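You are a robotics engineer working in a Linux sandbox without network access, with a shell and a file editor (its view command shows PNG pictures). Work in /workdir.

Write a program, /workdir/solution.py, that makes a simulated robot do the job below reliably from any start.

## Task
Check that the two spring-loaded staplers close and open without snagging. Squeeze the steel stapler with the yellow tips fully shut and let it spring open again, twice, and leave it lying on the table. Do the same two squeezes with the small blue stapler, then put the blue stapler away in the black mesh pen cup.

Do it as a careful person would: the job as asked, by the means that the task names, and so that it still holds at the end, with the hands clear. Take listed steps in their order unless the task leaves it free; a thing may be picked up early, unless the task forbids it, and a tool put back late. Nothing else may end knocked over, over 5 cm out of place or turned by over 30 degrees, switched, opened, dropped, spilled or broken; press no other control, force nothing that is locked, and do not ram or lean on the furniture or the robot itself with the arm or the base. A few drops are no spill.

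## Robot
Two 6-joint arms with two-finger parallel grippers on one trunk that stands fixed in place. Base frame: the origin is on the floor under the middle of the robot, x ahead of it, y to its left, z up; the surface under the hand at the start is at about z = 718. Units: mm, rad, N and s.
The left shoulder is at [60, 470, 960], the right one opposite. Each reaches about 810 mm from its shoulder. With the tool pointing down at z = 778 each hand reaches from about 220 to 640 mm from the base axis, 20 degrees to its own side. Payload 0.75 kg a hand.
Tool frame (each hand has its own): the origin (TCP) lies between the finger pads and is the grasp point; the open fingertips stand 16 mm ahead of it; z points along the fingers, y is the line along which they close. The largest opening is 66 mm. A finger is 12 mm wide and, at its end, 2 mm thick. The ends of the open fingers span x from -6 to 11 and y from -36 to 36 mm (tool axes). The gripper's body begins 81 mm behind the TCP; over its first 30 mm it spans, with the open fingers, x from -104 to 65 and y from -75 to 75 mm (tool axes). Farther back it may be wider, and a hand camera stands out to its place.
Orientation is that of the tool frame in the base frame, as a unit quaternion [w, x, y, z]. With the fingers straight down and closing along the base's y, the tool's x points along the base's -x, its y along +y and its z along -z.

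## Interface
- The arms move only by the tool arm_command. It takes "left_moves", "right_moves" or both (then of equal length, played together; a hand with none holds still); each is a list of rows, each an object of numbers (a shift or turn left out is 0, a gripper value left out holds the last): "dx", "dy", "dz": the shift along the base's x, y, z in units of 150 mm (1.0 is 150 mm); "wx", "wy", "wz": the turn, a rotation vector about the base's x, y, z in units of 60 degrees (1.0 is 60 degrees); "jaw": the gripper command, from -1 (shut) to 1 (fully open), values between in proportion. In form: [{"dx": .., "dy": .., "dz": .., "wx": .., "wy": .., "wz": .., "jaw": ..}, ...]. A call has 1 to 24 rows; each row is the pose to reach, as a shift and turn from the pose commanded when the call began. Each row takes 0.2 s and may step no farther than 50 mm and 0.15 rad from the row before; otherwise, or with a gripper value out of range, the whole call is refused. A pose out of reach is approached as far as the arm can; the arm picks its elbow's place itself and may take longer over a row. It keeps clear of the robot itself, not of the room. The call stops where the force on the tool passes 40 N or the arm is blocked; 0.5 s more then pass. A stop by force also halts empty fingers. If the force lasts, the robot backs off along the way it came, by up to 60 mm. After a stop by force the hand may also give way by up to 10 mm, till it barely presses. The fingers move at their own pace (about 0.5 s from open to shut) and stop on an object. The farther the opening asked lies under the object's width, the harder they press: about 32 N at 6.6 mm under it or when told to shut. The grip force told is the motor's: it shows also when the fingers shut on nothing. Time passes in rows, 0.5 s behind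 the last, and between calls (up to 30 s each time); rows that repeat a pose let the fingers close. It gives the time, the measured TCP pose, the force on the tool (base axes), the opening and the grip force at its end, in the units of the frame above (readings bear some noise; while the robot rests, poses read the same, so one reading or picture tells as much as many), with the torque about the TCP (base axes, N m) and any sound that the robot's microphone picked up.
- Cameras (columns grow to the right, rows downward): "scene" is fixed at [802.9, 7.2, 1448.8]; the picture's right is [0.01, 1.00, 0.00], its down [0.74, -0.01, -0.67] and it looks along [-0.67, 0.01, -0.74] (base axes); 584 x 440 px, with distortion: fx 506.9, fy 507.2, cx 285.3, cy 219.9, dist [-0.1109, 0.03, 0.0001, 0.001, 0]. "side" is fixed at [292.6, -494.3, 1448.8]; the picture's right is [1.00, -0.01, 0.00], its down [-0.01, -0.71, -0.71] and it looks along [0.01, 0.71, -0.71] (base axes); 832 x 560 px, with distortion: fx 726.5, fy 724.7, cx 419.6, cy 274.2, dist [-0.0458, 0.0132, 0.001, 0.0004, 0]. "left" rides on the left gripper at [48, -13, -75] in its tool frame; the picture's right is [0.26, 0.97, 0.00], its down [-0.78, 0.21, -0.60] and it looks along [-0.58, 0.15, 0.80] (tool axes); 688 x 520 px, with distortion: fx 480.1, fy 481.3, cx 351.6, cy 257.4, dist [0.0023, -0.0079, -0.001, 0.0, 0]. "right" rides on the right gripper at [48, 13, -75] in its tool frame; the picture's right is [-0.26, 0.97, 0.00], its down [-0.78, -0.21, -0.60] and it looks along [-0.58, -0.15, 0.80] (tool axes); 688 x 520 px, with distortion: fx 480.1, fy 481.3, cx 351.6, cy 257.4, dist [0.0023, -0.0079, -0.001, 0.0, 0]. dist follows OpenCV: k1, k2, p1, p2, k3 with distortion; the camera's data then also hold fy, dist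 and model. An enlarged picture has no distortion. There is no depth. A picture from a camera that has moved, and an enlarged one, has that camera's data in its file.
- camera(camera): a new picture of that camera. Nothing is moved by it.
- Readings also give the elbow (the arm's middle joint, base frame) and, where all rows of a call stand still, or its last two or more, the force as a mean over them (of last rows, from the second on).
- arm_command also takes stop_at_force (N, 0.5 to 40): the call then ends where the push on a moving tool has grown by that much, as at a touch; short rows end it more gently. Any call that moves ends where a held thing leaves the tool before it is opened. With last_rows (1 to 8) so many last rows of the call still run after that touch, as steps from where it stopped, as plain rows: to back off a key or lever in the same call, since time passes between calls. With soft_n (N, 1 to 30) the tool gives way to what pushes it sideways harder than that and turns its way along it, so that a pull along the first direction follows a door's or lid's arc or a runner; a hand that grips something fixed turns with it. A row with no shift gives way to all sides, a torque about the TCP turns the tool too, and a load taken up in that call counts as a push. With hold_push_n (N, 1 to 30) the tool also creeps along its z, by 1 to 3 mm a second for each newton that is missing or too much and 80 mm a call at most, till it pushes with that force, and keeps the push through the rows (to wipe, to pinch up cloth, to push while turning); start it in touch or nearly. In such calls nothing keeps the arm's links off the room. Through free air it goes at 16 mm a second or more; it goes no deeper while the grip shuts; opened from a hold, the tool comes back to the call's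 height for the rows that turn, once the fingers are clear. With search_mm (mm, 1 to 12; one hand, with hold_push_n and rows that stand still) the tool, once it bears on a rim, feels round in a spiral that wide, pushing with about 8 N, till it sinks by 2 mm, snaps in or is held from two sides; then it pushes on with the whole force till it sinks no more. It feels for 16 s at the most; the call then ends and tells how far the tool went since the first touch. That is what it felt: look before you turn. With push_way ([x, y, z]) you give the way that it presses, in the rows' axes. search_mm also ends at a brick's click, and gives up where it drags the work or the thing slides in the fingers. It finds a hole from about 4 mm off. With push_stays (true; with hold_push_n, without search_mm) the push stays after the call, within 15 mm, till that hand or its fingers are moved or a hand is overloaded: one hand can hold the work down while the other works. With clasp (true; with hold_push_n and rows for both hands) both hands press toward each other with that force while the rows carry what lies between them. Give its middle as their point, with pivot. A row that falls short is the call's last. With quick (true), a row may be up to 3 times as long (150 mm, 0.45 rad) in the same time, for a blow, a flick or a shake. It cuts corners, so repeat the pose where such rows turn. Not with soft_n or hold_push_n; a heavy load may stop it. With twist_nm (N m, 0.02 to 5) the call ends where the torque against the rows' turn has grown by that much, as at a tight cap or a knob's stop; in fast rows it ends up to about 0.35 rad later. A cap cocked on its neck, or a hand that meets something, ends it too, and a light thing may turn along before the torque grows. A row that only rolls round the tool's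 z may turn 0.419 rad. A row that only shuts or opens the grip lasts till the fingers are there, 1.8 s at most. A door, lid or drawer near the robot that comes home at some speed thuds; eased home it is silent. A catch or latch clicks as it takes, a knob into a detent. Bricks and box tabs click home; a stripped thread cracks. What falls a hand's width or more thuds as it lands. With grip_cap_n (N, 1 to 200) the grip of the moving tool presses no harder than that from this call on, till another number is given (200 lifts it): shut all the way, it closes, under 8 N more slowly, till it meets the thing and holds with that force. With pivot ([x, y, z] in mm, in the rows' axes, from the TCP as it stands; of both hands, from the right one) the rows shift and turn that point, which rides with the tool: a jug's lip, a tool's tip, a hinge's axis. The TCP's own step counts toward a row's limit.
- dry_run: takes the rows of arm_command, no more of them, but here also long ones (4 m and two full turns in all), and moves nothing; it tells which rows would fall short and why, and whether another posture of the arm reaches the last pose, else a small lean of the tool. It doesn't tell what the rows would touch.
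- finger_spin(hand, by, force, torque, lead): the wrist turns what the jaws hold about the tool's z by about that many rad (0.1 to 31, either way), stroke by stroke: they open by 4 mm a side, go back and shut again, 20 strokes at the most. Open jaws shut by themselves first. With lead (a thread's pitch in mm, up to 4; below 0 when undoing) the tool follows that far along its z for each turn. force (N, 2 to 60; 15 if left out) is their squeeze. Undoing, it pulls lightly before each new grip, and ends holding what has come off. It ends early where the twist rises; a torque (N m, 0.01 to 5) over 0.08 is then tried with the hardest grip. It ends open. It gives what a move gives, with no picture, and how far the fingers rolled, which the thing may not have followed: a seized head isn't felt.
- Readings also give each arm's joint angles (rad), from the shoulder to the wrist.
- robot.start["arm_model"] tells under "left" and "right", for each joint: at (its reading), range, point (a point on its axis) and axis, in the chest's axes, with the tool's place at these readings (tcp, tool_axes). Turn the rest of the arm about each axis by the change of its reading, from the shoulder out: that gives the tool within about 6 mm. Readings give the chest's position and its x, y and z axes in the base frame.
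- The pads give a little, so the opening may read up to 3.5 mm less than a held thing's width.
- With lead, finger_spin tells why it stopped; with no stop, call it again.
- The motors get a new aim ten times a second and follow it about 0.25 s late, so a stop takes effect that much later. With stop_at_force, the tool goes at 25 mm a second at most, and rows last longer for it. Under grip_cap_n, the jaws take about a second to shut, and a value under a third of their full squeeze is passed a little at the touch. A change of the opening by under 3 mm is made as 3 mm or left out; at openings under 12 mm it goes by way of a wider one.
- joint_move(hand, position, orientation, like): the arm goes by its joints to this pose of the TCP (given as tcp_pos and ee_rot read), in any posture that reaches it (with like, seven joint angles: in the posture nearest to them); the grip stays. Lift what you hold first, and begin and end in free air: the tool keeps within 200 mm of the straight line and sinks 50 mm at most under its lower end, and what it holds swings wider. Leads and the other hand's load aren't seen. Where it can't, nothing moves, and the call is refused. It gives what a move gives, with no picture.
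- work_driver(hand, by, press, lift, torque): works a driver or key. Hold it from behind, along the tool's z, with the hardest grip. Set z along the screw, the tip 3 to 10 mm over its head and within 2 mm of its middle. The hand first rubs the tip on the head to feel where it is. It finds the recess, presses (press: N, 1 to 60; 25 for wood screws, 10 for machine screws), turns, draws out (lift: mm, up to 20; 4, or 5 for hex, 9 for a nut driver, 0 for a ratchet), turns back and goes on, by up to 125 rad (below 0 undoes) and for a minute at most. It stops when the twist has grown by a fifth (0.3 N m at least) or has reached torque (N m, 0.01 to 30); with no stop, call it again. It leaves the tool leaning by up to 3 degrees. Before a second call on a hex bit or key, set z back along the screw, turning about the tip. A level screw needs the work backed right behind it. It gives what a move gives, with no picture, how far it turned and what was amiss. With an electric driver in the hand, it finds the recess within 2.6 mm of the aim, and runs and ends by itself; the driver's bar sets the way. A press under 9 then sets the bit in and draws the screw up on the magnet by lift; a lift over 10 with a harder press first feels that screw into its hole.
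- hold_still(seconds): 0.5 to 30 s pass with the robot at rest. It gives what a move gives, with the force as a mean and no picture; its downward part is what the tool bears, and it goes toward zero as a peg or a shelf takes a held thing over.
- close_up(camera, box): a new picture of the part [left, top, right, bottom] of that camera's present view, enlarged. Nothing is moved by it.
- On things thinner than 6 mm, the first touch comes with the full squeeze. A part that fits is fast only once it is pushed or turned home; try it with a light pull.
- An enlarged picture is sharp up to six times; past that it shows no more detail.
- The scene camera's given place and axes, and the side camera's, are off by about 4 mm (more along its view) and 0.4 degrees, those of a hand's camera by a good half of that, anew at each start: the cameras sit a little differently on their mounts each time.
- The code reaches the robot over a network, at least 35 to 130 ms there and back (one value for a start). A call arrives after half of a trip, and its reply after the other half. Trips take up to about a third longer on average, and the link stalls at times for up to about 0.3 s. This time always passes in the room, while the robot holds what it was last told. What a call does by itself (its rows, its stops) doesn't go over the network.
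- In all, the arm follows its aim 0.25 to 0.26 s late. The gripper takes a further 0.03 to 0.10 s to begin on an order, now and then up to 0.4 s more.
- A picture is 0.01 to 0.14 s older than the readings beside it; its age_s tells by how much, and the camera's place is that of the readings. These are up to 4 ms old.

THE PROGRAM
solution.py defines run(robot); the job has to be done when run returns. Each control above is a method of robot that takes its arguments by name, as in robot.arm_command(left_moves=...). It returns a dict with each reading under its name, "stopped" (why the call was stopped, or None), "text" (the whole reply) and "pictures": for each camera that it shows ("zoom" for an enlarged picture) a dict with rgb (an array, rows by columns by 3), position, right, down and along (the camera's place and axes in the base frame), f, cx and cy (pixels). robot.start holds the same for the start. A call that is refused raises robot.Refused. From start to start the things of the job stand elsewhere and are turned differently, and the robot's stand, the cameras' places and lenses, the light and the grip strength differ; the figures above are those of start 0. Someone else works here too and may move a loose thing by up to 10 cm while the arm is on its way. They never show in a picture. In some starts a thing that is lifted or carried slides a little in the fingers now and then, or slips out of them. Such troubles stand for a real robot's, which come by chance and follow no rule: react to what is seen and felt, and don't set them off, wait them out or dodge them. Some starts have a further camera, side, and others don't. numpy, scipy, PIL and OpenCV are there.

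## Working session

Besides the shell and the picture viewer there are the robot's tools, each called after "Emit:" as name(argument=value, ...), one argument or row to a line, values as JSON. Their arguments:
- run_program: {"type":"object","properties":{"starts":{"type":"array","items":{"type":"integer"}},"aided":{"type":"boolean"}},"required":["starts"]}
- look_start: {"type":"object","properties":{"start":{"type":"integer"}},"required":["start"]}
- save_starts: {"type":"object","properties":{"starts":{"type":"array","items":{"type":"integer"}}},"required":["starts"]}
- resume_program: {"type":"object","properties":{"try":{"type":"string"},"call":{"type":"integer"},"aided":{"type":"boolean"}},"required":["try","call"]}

Start 0 reads:
clock: 0.0
left_tcp_pos: [323.4, 145.0, 1027.5]
left_ee_rot: [-0.004, 0.0, 1.0, 0.005]
left_ft_force: [-0.4, -0.3, 0.3]
left_torque: [-0.03, -0.04, -0.03]
left_gripper_width: 66.0
left_grasp_force: 0.1
left_joint angles: [0.89, 0.213, 0.0, 1.403, 0.0, 1.541, 0.888]
left_elbow: [136.1, 376.0, 1240.9]
right_tcp_pos: [266.1, -115.8, 1065.0]
right_ee_rot: [-0.004, -0.001, 1.0, -0.006]
right_ft_force: [0.7, 0.4, 0.2]
right_torque: [-0.01, -0.01, 0.01]
right_gripper_width: 66.0
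right_grasp_force: 0.0
right_joint angles: [1.044, 0.183, 0.0, 1.319, 0.0, 1.653, 1.042]
right_elbow: [116.9, -371.9, 1244.1]
chest position: [-0.1, -0.1, 960.1]
chest axes: [[1.0, 0.0, 0.0], [0.0, 1.0, 0.0], [0.0, 0.0, 1.0]]
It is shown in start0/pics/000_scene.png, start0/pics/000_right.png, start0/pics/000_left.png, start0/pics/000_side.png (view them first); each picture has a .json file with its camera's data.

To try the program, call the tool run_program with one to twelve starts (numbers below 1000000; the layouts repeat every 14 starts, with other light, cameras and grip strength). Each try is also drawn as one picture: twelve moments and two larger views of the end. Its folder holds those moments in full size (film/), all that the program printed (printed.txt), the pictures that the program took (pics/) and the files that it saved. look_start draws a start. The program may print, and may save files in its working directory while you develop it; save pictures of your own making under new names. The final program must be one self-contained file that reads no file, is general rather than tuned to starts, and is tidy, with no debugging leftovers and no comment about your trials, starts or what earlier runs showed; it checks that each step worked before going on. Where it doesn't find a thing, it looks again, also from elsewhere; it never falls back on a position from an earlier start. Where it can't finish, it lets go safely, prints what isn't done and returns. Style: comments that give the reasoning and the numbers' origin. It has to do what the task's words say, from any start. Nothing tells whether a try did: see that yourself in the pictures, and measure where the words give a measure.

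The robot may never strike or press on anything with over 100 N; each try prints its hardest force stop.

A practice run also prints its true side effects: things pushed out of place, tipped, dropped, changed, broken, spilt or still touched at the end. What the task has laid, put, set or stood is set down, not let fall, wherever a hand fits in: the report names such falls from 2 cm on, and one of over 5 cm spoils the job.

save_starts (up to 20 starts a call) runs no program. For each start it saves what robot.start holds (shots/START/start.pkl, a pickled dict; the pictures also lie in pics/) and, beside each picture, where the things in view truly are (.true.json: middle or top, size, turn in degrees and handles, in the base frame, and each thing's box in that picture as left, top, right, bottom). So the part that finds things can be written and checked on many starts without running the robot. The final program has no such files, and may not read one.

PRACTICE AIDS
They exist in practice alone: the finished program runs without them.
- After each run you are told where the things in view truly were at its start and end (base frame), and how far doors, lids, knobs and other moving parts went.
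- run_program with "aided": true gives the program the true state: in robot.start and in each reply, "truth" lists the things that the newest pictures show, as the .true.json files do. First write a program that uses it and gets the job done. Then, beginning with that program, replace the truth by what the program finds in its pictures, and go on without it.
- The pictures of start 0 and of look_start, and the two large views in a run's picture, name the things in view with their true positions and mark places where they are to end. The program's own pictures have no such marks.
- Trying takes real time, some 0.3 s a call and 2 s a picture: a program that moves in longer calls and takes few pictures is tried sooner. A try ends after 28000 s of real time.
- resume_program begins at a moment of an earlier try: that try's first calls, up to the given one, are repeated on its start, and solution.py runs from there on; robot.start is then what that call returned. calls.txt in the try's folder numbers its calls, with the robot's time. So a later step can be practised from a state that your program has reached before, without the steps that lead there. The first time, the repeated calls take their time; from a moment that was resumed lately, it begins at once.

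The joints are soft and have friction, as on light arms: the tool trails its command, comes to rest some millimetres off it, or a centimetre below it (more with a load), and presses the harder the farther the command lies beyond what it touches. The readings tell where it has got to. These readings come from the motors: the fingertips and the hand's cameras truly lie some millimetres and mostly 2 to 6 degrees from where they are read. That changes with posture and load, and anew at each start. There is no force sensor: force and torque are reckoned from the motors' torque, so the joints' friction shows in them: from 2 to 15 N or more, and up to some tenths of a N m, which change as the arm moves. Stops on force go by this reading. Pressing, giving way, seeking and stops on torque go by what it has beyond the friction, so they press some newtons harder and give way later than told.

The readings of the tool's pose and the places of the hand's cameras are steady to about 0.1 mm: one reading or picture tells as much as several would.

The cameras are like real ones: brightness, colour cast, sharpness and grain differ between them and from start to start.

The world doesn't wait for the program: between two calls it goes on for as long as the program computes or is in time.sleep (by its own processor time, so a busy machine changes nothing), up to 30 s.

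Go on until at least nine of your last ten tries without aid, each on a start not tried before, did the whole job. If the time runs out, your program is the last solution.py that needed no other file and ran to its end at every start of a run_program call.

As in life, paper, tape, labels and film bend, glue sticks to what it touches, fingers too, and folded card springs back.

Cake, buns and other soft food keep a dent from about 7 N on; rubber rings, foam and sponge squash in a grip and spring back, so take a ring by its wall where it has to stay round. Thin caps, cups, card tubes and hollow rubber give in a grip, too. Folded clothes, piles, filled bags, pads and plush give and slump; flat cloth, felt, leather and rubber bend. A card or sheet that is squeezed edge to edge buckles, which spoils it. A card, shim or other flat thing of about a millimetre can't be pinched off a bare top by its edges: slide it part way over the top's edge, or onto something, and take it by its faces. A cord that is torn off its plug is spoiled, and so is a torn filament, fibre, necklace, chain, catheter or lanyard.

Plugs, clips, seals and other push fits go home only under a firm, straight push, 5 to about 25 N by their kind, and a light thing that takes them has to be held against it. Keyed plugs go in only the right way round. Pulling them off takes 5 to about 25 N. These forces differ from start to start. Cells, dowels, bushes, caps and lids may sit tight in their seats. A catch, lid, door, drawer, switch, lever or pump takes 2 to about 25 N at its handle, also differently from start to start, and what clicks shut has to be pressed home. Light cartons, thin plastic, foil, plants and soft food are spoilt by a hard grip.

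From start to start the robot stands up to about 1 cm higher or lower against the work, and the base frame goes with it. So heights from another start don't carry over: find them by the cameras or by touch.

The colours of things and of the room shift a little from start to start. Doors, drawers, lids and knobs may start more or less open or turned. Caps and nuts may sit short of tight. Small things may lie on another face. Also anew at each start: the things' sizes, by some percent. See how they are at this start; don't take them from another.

```bash
cd /workdir && ls -laR . | head -50 && cat start0/pics/*.json; nproc; free -g; python3 -V; pip list 2>/dev/null
```

```text
.:
total 16
drwxr-xr-x  4 agent agent 4096 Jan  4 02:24 .
drwxr-xr-x 22 root  root  4096 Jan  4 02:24 ..
drwxr-xr-x  2 agent agent 4096 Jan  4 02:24 pics
drwxr-xr-x  3 agent agent 4096 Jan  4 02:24 start0

./pics:
total 8
drwxr-xr-x 2 agent agent 4096 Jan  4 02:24 .
drwxr-xr-x 4 agent agent 4096 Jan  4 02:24 ..

./start0:
total 12
drwxr-xr-x 3 agent agent 4096 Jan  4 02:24 .
drwxr-xr-x 4 agent agent 4096 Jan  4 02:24 ..
drwxr-xr-x 2 agent agent 4096 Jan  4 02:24 pics

./start0/pics:
total 1932
drwxr-xr-x 2 agent agent   4096 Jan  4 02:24 .
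drwxr-xr-x 3 agent agent   4096 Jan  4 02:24 ..
-rw-r--r-- 1 agent agent    271 Jan  1  1970 000_left.json
-rw-r--r-- 1 agent agent 438732 Jan  1  1970 000_left.png
-rw-r--r-- 1 agent agent    272 Jan  1  1970 000_right.json
-rw-r--r-- 1 agent agent 427631 Jan  1  1970 000_right.png
-rw-r--r-- 1 agent agent    265 Jan  1  1970 000_scene.json
-rw-r--r-- 1 agent agent 339093 Jan  1  1970 000_scene.png
-rw-r--r-- 1 agent agent    270 Jan  1  1970 000_side.json
-rw-r--r-- 1 agent agent 737562 Jan  1  1970 000_side.png
{"position": [275.3, 131.8, 1102.1], "right": [-0.2565, 0.9665, 0.0137], "down": [0.7806, 0.1988, 0.5925], "along": [0.5699, 0.1626, -0.8054], "f": 480.1, "cx": 351.6, "cy": 257.4, "fy": 481.3, "dist": [0.0023, -0.0079, -0.001, 0.0, 0], "model": "radial", "age_s": 0.029}{"position": [218.9, -102.1, 1140.8], "right": [0.2548, 0.967, -0.0125], "down": [0.7797, -0.1977, 0.5941], "along": [0.572, -0.1611, -0.8043], "f": 480.1, "cx": 351.6, "cy": 257.4, "fy": 481.3, "dist": [0.0023, -0.0079, -0.001, 0.0, 0], "model": "radial", "age_s": 0.029}{"position": [802.9, 7.2, 1448.8], "right": [0.0099, 1.0, 0.0], "down": [0.7446, -0.0074, -0.6674], "along": [-0.6674, 0.0066, -0.7447], "f": 506.9, "cx": 285.3, "cy": 219.9, "fy": 507.2, "dist": [-0.1109, 0.03, 0.0001, 0.001, 0], "model": "radial", "age_s": 0.052}{"position": [292.6, -494.3, 1448.8], "right": [1.0, -0.0078, 0.0], "down": [-0.0055, -0.7082, -0.706], "along": [0.0055, 0.7059, -0.7083], "f": 726.5, "cx": 419.6, "cy": 274.2, "fy": 724.7, "dist": [-0.0458, 0.0132, 0.001, 0.0004, 0], "model": "radial", "age_s": 0.033}2
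               total        used        free      shared  buff/cache   available
Mem:               3           0           3           0           0           3
Swap:              0           0           0
Python 3.13.15
```

View /workdir/start0/pics/000_scene.png

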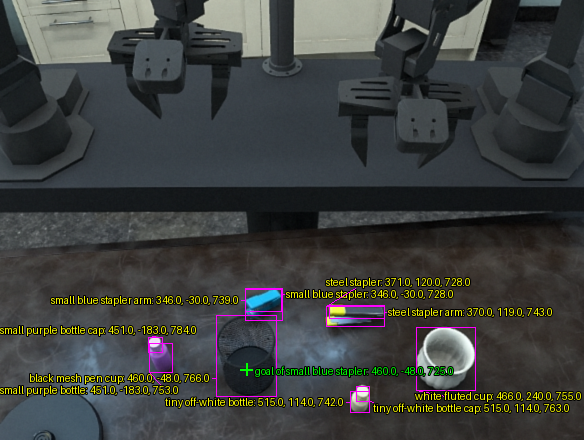

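View /workdir/start0/pics/000_right.png

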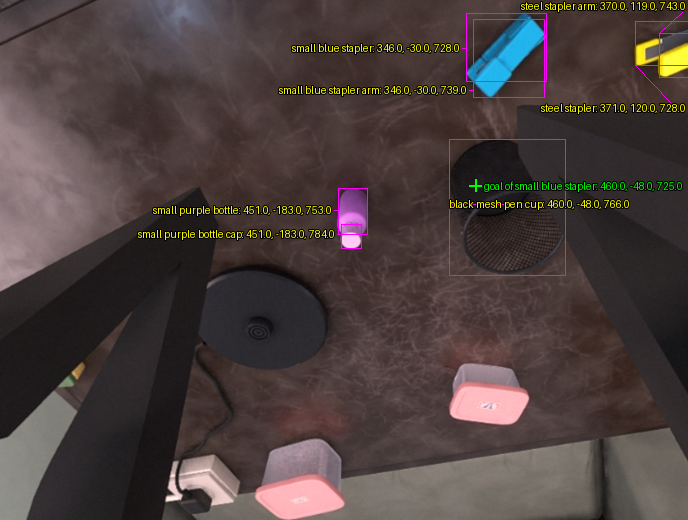

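View /workdir/start0/pics/000_left.png

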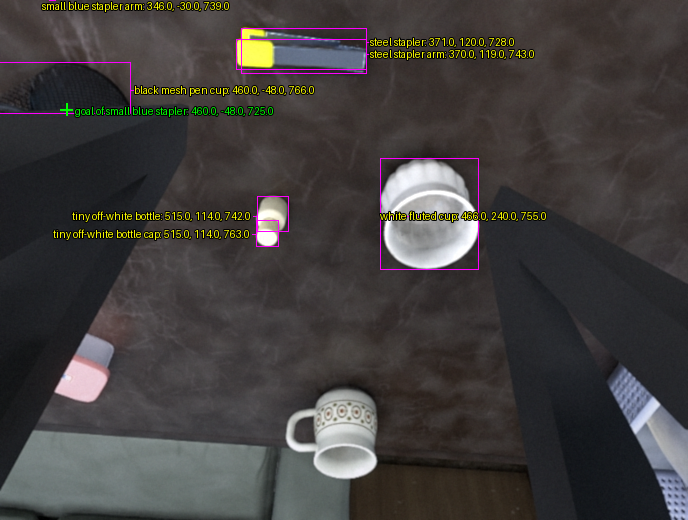

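View /workdir/start0/pics/000_side.png

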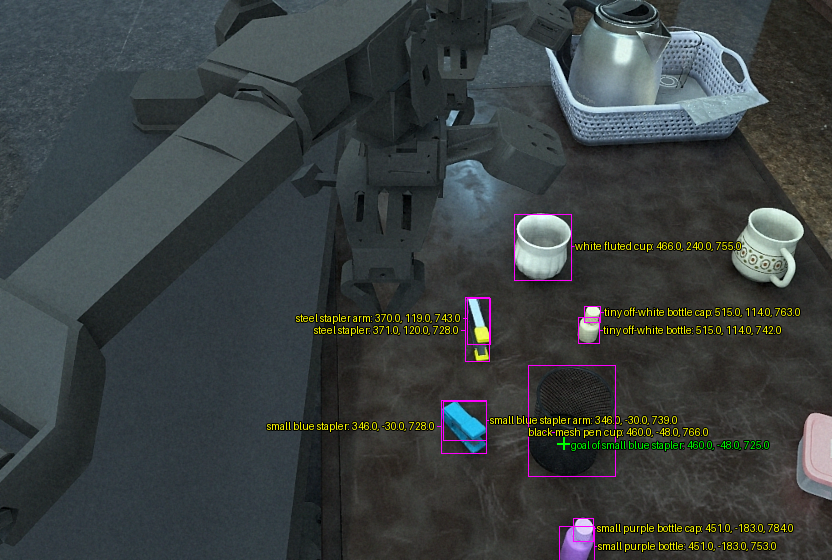

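Emit:
save_starts(
  starts=[0,1,2,3,4,5,6,7,8,9,10,11,12,13,14,15,16,17,18,19],
)

```text
shots/0: start.pkl, pics/000_scene.true.json, pics/000_right.true.json, pics/000_left.true.json, pics/000_side.true.json
shots/1: start.pkl, pics/000_scene.true.json, pics/000_right.true.json, pics/000_left.true.json, pics/000_side.true.json
shots/2: start.pkl, pics/000_scene.true.json, pics/000_right.true.json, pics/000_left.true.json, pics/000_side.true.json
shots/3: start.pkl, pics/000_scene.true.json, pics/000_right.true.json, pics/000_left.true.json, pics/000_side.true.json
shots/4: start.pkl, pics/000_scene.true.json, pics/000_right.true.json, pics/000_left.true.json, pics/000_side.true.json
shots/5: start.pkl, pics/000_scene.true.json, pics/000_right.true.json, pics/000_left.true.json, pics/000_side.true.json
shots/6: start.pkl, pics/000_scene.true.json, pics/000_right.true.json, pics/000_left.true.json, pics/000_side.true.json
shots/7: start.pkl, pics/000_scene.true.json, pics/000_right.true.json, pics/000_left.true.json, pics/000_side.true.json
shots/8: start.pkl, pics/000_scene.true.json, pics/000_right.true.json, pics/000_left.true.json, pics/000_side.true.json
shots/9: start.pkl, pics/000_scene.true.json, pics/000_right.true.json, pics/000_left.true.json, pics/000_side.true.json
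shots/10: start.pkl, pics/000_scene.true.json, pics/000_right.true.json, pics/000_left.true.json, pics/000_side.true.json
shots/11: start.pkl, pics/000_scene.true.json, pics/000_right.true.json, pics/000_left.true.json, pics/000_side.true.json
shots/12: start.pkl, pics/000_scene.true.json, pics/000_right.true.json, pics/000_left.true.json, pics/000_side.true.json
shots/13: start.pkl, pics/000_scene.true.json, pics/000_right.true.json, pics/000_left.true.json, pics/000_side.true.json
shots/14: start.pkl, pics/000_scene.true.json, pics/000_right.true.json, pics/000_left.true.json, pics/000_side.true.json
shots/15: start.pkl, pics/000_scene.true.json, pics/000_right.true.json, pics/000_left.true.json, pics/000_side.true.json
shots/16: start.pkl, pics/000_scene.true.json, pics/000_right.true.json, pics/000_left.true.json, pics/000_side.true.json
shots/17: start.pkl, pics/000_scene.true.json, pics/000_right.true.json, pics/000_left.true.json, pics/000_side.true.json
shots/18: start.pkl, pics/000_scene.true.json, pics/000_right.true.json, pics/000_left.true.json, pics/000_side.true.json
shots/19: start.pkl, pics/000_scene.true.json, pics/000_right.true.json, pics/000_left.true.json, pics/000_side.true.json
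```

```bash
cd /workdir && ls shots/0 shots/0/pics; cat shots/0/pics/000_scene.true.json; echo; python3 -c "
import pickle
d=pickle.load(open('shots/0/start.pkl','rb'))
for k,v in d.items():
    if k=='pictures':
        for c,p in v.items(): print(c,{a:(b if a!='rgb' else b.shape) for a,b in p.items()})
    else: print(k,':',v)
import cv2,scipy,numpy; print(cv2.__version__,scipy.__version__,numpy.__version__)
"; python3 -c "import torch" ; python3 -c "import sklearn"; python3 -c "import matplotlib"; which gcc g++ cc
```

```text
shots/0:
pics
start.pkl

shots/0/pics:
000_left.json
000_left.png
000_left.true.json
000_right.json
000_right.png
000_right.true.json
000_scene.json
000_scene.png
000_scene.true.json
000_side.json
000_side.png
000_side.true.json
{"time_s": 0.0, "things": [{"name": "steel stapler arm", "centre": [370.0, 119.0, 743.0], "handles": [[373.0, 89.0, 758.0]], "moves": "turns", "axis": [1.0, 0.1, 0.0], "pivot": [366.0, 159.0, 733.0], "now": -0.0, "shut_open": [0.0, 13.0], "box": [329, 305, 384, 318]}, {"name": "small blue stapler arm", "centre": [346.0, -30.0, 739.0], "handles": [[355.0, -43.0, 751.0]], "moves": "turns", "axis": [0.82, 0.57, 0.0], "pivot": [332.0, -10.0, 733.0], "now": -0.0, "shut_open": [0.0, 13.0], "box": [245, 289, 281, 311]}, {"name": "small blue stapler", "centre": [346.0, -30.0, 728.0], "size": [61.0, 21.0, 21.0], "yaw": -55.0, "tilt": 0, "foot_top_z": [718.0, 739.0], "box": [245, 288, 282, 320]}, {"name": "black mesh pen cup", "centre": [460.0, -48.0, 766.0], "size": [80.0, 80.0, 96.0], "yaw": -163.0, "tilt": 0, "foot_top_z": [718.0, 814.0], "box": [216, 315, 276, 396]}, {"name": "steel stapler", "centre": [371.0, 120.0, 728.0], "size": [92.0, 17.0, 21.0], "yaw": -84.0, "tilt": 0, "foot_top_z": [718.0, 739.0], "box": [326, 306, 384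, 326]}, {"name": "white fluted cup", "centre": [466.0, 240.0, 755.0], "size": [73.0, 71.0, 75.0], "yaw": -85.0, "tilt": 0, "foot_top_z": [718.0, 793.0], "box": [416, 327, 475, 390]}, {"name": "tiny off-white bottle cap", "centre": [515.0, 114.0, 763.0], "size": [17.0, 17.0, 14.0], "yaw": -85.0, "tilt": 0, "foot_top_z": [756.0, 770.0], "box": [356, 386, 369, 401]}, {"name": "small purple bottle cap", "centre": [451.0, -183.0, 784.0], "size": [17.0, 17.0, 14.0], "yaw": -85.0, "tilt": 0, "foot_top_z": [777.0, 791.0], "box": [148, 337, 162, 352]}, {"name": "tiny off-white bottle", "centre": [515.0, 114.0, 742.0], "size": [25.0, 25.0, 48.0], "yaw": -85.0, "tilt": 0, "foot_top_z": [718.0, 766.0], "box": [350, 391, 369, 412]}, {"name": "small purple bottle", "centre": [451.0, -183.0, 753.0], "size": [27.0, 27.0, 70.0], "yaw": -85.0, "tilt": 0, "foot_top_z": [718.0, 788.0], "box": [149, 343, 172, 372]}]}
stopped : None
text : clock: 0.0
left_tcp_pos: [323.4, 145.0, 1027.5]
left_ee_rot: [-0.004, 0.0, 1.0, 0.005]
left_ft_force: [-0.4, -0.3, 0.3]
left_torque: [-0.03, -0.04, -0.03]
left_gripper_width: 66.0
left_grasp_force: 0.1
left_joint angles: [0.89, 0.213, 0.0, 1.403, 0.0, 1.541, 0.888]
left_elbow: [136.1, 376.0, 1240.9]
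right_tcp_pos: [266.1, -115.8, 1065.0]
right_ee_rot: [-0.004, -0.001, 1.0, -0.006]
right_ft_force: [0.7, 0.4, 0.2]
right_torque: [-0.01, -0.01, 0.01]
right_gripper_width: 66.0
right_grasp_force: 0.0
right_joint angles: [1.044, 0.183, 0.0, 1.319, 0.0, 1.653, 1.042]
right_elbow: [116.9, -371.9, 1244.1]
chest position: [-0.1, -0.1, 960.1]
chest axes: [[1.0, 0.0, 0.0], [0.0, 1.0, 0.0], [0.0, 0.0, 1.0]]
clock : 0.0
left_tcp_pos : [323.4, 145.0, 1027.5]
left_ee_rot : [-0.004, 0.0, 1.0, 0.005]
left_ft_force : [-0.4, -0.3, 0.3]
left_torque : [-0.03, -0.04, -0.03]
left_gripper_width : 66.0
left_grasp_force : 0.1
left_joint angles : [0.89, 0.213, 0.0, 1.403, 0.0, 1.541, 0.888]
left_elbow : [136.1, 376.0, 1240.9]
right_tcp_pos : [266.1, -115.8, 1065.0]
right_ee_rot : [-0.004, -0.001, 1.0, -0.006]
right_ft_force : [0.7, 0.4, 0.2]
right_torque : [-0.01, -0.01, 0.01]
right_gripper_width : 66.0
right_grasp_force : 0.0
right_joint angles : [1.044, 0.183, 0.0, 1.319, 0.0, 1.653, 1.042]
right_elbow : [116.9, -371.9, 1244.1]
chest position : [-0.1, -0.1, 960.1]
chest axes : [[1.0, 0.0, 0.0], [0.0, 1.0, 0.0], [0.0, 0.0, 1.0]]
scene {'position': array([ 802.9,    7.2, 1448.8]), 'right': array([0.0099, 1.    , 0.    ]), 'down': array([ 0.7446, -0.0074, -0.6674]), 'along': array([-0.6674,  0.0066, -0.7447]), 'f': 506.9, 'cx': 285.3, 'cy': 219.9, 'fy': 507.2, 'dist': array([-1.109e-01,  3.000e-02,  1.000e-04,  1.000e-03,  0.000e+00]), 'model': 'radial', 'age_s': 0.052, 'rgb': (440, 584, 3)}
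right {'position': array([ 218.9, -102.1, 1140.8]), 'right': array([ 0.2548,  0.967 , -0.0125]), 'down': array([ 0.7797, -0.1977,  0.5941]), 'along': array([ 0.572 , -0.1611, -0.8043]), 'f': 480.1, 'cx': 351.6, 'cy': 257.4, 'fy': 481.3, 'dist': array([ 0.0023, -0.0079, -0.001 ,  0.    ,  0.    ]), 'model': 'radial', 'age_s': 0.029, 'rgb': (520, 688, 3)}
left {'position': array([ 275.3,  131.8, 1102.1]), 'right': array([-0.2565,  0.9665,  0.0137]), 'down': array([0.7806, 0.1988, 0.5925]), 'along': array([ 0.5699,  0.1626, -0.8054]), 'f': 480.1, 'cx': 351.6, 'cy': 257.4, 'fy': 481.3, 'dist': array([ 0.0023, -0.0079, -0.001 ,  0.    ,  0.    ]), 'model': 'radial', 'age_s': 0.029, 'rgb': (520, 688, 3)}
side {'position': array([ 292.6, -494.3, 1448.8]), 'right': array([ 1.    , -0.0078,  0.    ]), 'down': array([-0.0055, -0.7082, -0.706 ]), 'along': array([ 0.0055,  0.7059, -0.7083]), 'f': 726.5, 'cx': 419.6, 'cy': 274.2, 'fy': 724.7, 'dist': array([-0.0458,  0.0132,  0.001 ,  0.0004,  0.    ]), 'model': 'radial', 'age_s': 0.033, 'rgb': (560, 832, 3)}
arm_model : {'left': {'at': [0.88959, 0.21241, 0.0, 1.40255, 0.00017, 1.54113, 0.88907], 'range': [[-3.05433, 3.05433], [-1.81514, 1.22173], [0.0, 0.0], [0.03491, 3.10669], [-3.05433, 3.05433], [-1.8326, 2.19911], [-3.05433, 3.05433]], 'point': [[60.0, 470.0, -48.1], [60.0, 470.0, 0.0], [60.0, 470.0, 0.0], [136.5, 375.6, 280.7], [262.3, 220.4, 271.9], [325.2, 142.8, 267.5], [324.2, 144.0, 162.7]], 'axis': [[0.0, 0.0, -1.0], [0.7769, 0.6297, 0.0], [0.0, 0.0, 0.0], [0.7769, 0.6297, 0.0], [-0.629, 0.7761, 0.0442], [0.7769, 0.6297, -0.0001], [0.0092, -0.0112, 0.9999]], 'slides': [False, False, False, False, False, False, False], 'tcp': [323.4, 145.1, 67.7], 'tool_axes': [[-1.0, -0.0002, 0.0084], [-0.0001, 0.9999, 0.0112], [-0.0084,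 0.0112, -0.9999]]}, 'right': {'at': [1.04406, 0.18343, 0.0, 1.31877, 0.00017, 1.65352, 1.04231], 'range': [[-3.05433, 3.05433], [-1.81514, 1.22173], [0.0, 0.0], [0.03491, 3.10669], [-3.05433, 3.05433], [-1.8326, 2.19911], [-3.05433, 3.05433]], 'point': [[60.0, -470.0, -48.0], [60.0, -470.0, 0.0], [60.0, -470.0, 0.0], [116.9, -372.1, 284.1], [217.2, -199.6, 297.8], [267.4, -113.4, 304.7], [266.6, -114.6, 200.0]], 'axis': [[0.0, 0.0, 1.0], [-0.8644, 0.5027, 0.0], [0.0, 0.0, 0.0], [-0.8644, 0.5027, 0.0], [0.5015, 0.8624, 0.0686], [-0.8644, 0.5027, 0.0001], [-0.0071, -0.012, -0.9999]], 'slides': [False, False, False, False, False, False, False], 'tcp': [266.0, -115.8, 105.0], 'tool_axes': [[-1.0, -0.001, 0.0063], [-0.001, 0.9999, -0.012], [-0.0063, -0.012, -0.9999]]}}
4.12.0 1.16.1 2.3.5Traceback (most recent call last):
  File "<string>", line 1, in <module>
    import torch
ModuleNotFoundError: No module named 'torch'
Traceback (most recent call last):
  File "<string>", line 1, in <module>
    import sklearn
ModuleNotFoundError: No module named 'sklearn'
Traceback (most recent call last):
  File "<string>", line 1, in <module>
    import matplotlib
ModuleNotFoundError: No module named 'matplotlib'
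which: no gcc in (/usr/local/sbin:/usr/local/bin:/usr/sbin:/usr/bin:/sbin:/bin)
which: no g++ in (/usr/local/sbin:/usr/local/bin:/usr/sbin:/usr/bin:/sbin:/bin)
which: no cc in (/usr/local/sbin:/usr/local/bin:/usr/sbin:/usr/bin:/sbin:/bin)
```

```bash
cd /workdir && mkdir -p dev && python3 -c "
import pickle,cv2,numpy as np
ims=[]
for s in range(16):
    d=pickle.load(open(f'shots/{s}/start.pkl','rb'))
    im=np.array(d['pictures']['scene']['rgb'])[:,:,::-1].copy()
    print(s,im.shape,list(d['pictures']),d['pictures']['scene']['position'],d['pictures']['scene']['along'],d['pictures']['scene']['f'], d['left_tcp_pos'],d['right_tcp_pos'], d['pictures']['left']['rgb'].shape,d['pictures']['left']['f'])
    im=cv2.resize(im,(584,440))
    cv2.putText(im,str(s),(5,25),0,1,(0,255,255),2)
    ims.append(im)
cv2.imwrite('dev/m1.png',np.vstack([np.hstack(ims[i*3:i*3+3]) for i in range(3)]))
cv2.imwrite('dev/m2.png',np.vstack([np.hstack(ims[9+i*3:9+i*3+3]) for i in range(2)]))
"
```

```text
0 (440, 584, 3) ['scene', 'right', 'left', 'side'] [ 802.9    7.2 1448.8] [-0.6674  0.0066 -0.7447] 506.9 [323.4, 145.0, 1027.5] [266.1, -115.8, 1065.0] (520, 688, 3) 480.1
1 (440, 584, 3) ['scene', 'right', 'left', 'side'] [ 884.  -361.8 1419.9] [-0.6119  0.3786 -0.6944] 455.4 [330.3, 127.2, 989.3] [299.4, -189.8, 1084.6] (520, 688, 3) 480.1
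2 (440, 584, 3) ['scene', 'right', 'left', 'side'] [ 726.6  408.6 1277.1] [-0.5579 -0.6517 -0.5138] 457.7 [289.8, 6.0, 1046.2] [304.7, -287.3, 1108.4] (520, 688, 3) 480.1
3 (440, 584, 3) ['scene', 'right', 'left', 'side'] [ 997.7   14.5 1310.3] [-0.8334 -0.0089 -0.5526] 516.3 [323.8, 142.5, 1034.1] [328.3, -132.8, 1027.4] (520, 688, 3) 480.1
4 (440, 584, 3) ['scene', 'right', 'left', 'side'] [ 775.2   87.3 1560.9] [-0.5393 -0.0592 -0.84  ] 441.3 [363.0, 207.5, 1041.7] [321.6, -148.0, 1050.1] (520, 688, 3) 480.1
5 (440, 584, 3) ['scene', 'right', 'left', 'side'] [ 797.3  140.5 1505.4] [-0.6212 -0.1785 -0.763 ] 493.8 [270.6, 104.5, 1059.4] [321.4, -148.6, 1010.7] (520, 688, 3) 480.1
6 (440, 584, 3) ['scene', 'right', 'left', 'side'] [ 828.2  305.3 1487.8] [-0.5553 -0.3358 -0.7609] 540.8 [334.3, 117.6, 1001.1] [366.6, -200.5, 1001.5] (520, 688, 3) 480.1
7 (440, 584, 3) ['scene', 'right', 'left', 'side'] [-227.8 -399.2 1382.5] [ 0.6783  0.5001 -0.5383] 497.3 [286.4, 48.3, 1079.9] [352.0, -226.4, 1072.1] (520, 688, 3) 480.1
8 (440, 584, 3) ['scene', 'right', 'left', 'side'] [-133.7  461.1 1810.7] [ 0.4134 -0.5056 -0.7572] 540.8 [340.3, 99.3, 990.7] [331.4, -124.8, 1032.5] (520, 688, 3) 480.1
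9 (440, 584, 3) ['scene', 'right', 'left', 'side'] [ 872.6  -57.8 1450.5] [-0.6811  0.1195 -0.7223] 483.6 [310.3, 169.4, 1046.3] [278.8, -80.5, 1051.4] (520, 688, 3) 480.1
10 (440, 584, 3) ['scene', 'right', 'left', 'side'] [ 919.9  224.6 1436.8] [-0.6652 -0.2974 -0.6849] 540.8 [269.9, 106.8, 1075.0] [358.1, -216.7, 1040.8] (520, 688, 3) 480.1
11 (440, 584, 3) ['scene', 'right', 'left', 'side'] [ 351.1 -675.9 1291.8] [-0.1587  0.8599 -0.4852] 540.8 [342.8, 87.7, 1002.5] [293.8, -198.1, 1117.0] (520, 688, 3) 480.1
12 (440, 584, 3) ['scene', 'right', 'left', 'side'] [ 950.2  160.  1339. ] [-0.7838 -0.1657 -0.5985] 528.8 [314.0, 165.1, 1110.9] [344.1, -84.3, 1025.3] (520, 688, 3) 480.1
13 (440, 584, 3) ['scene', 'right', 'left', 'side'] [ 626.6  660.8 1321. ] [-0.2829 -0.8116 -0.5112] 540.8 [318.7, 154.4, 1018.7] [339.4, -101.9, 1045.9] (520, 688, 3) 480.1
14 (440, 584, 3) ['scene', 'right', 'left', 'side'] [ 326.6  604.  1337.7] [-0.0593 -0.8279 -0.5578] 510.1 [262.3, 125.3, 1086.4] [272.1, -100.9, 1059.3] (520, 688, 3) 480.1
15 (440, 584, 3) ['scene', 'right', 'left', 'side'] [ 781.6  504.7 1362. ] [-0.4782 -0.6508 -0.5898] 540.8 [264.7, 118.9, 1076.2] [318.3, -155.3, 1051.6] (520, 688, 3) 480.1
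```

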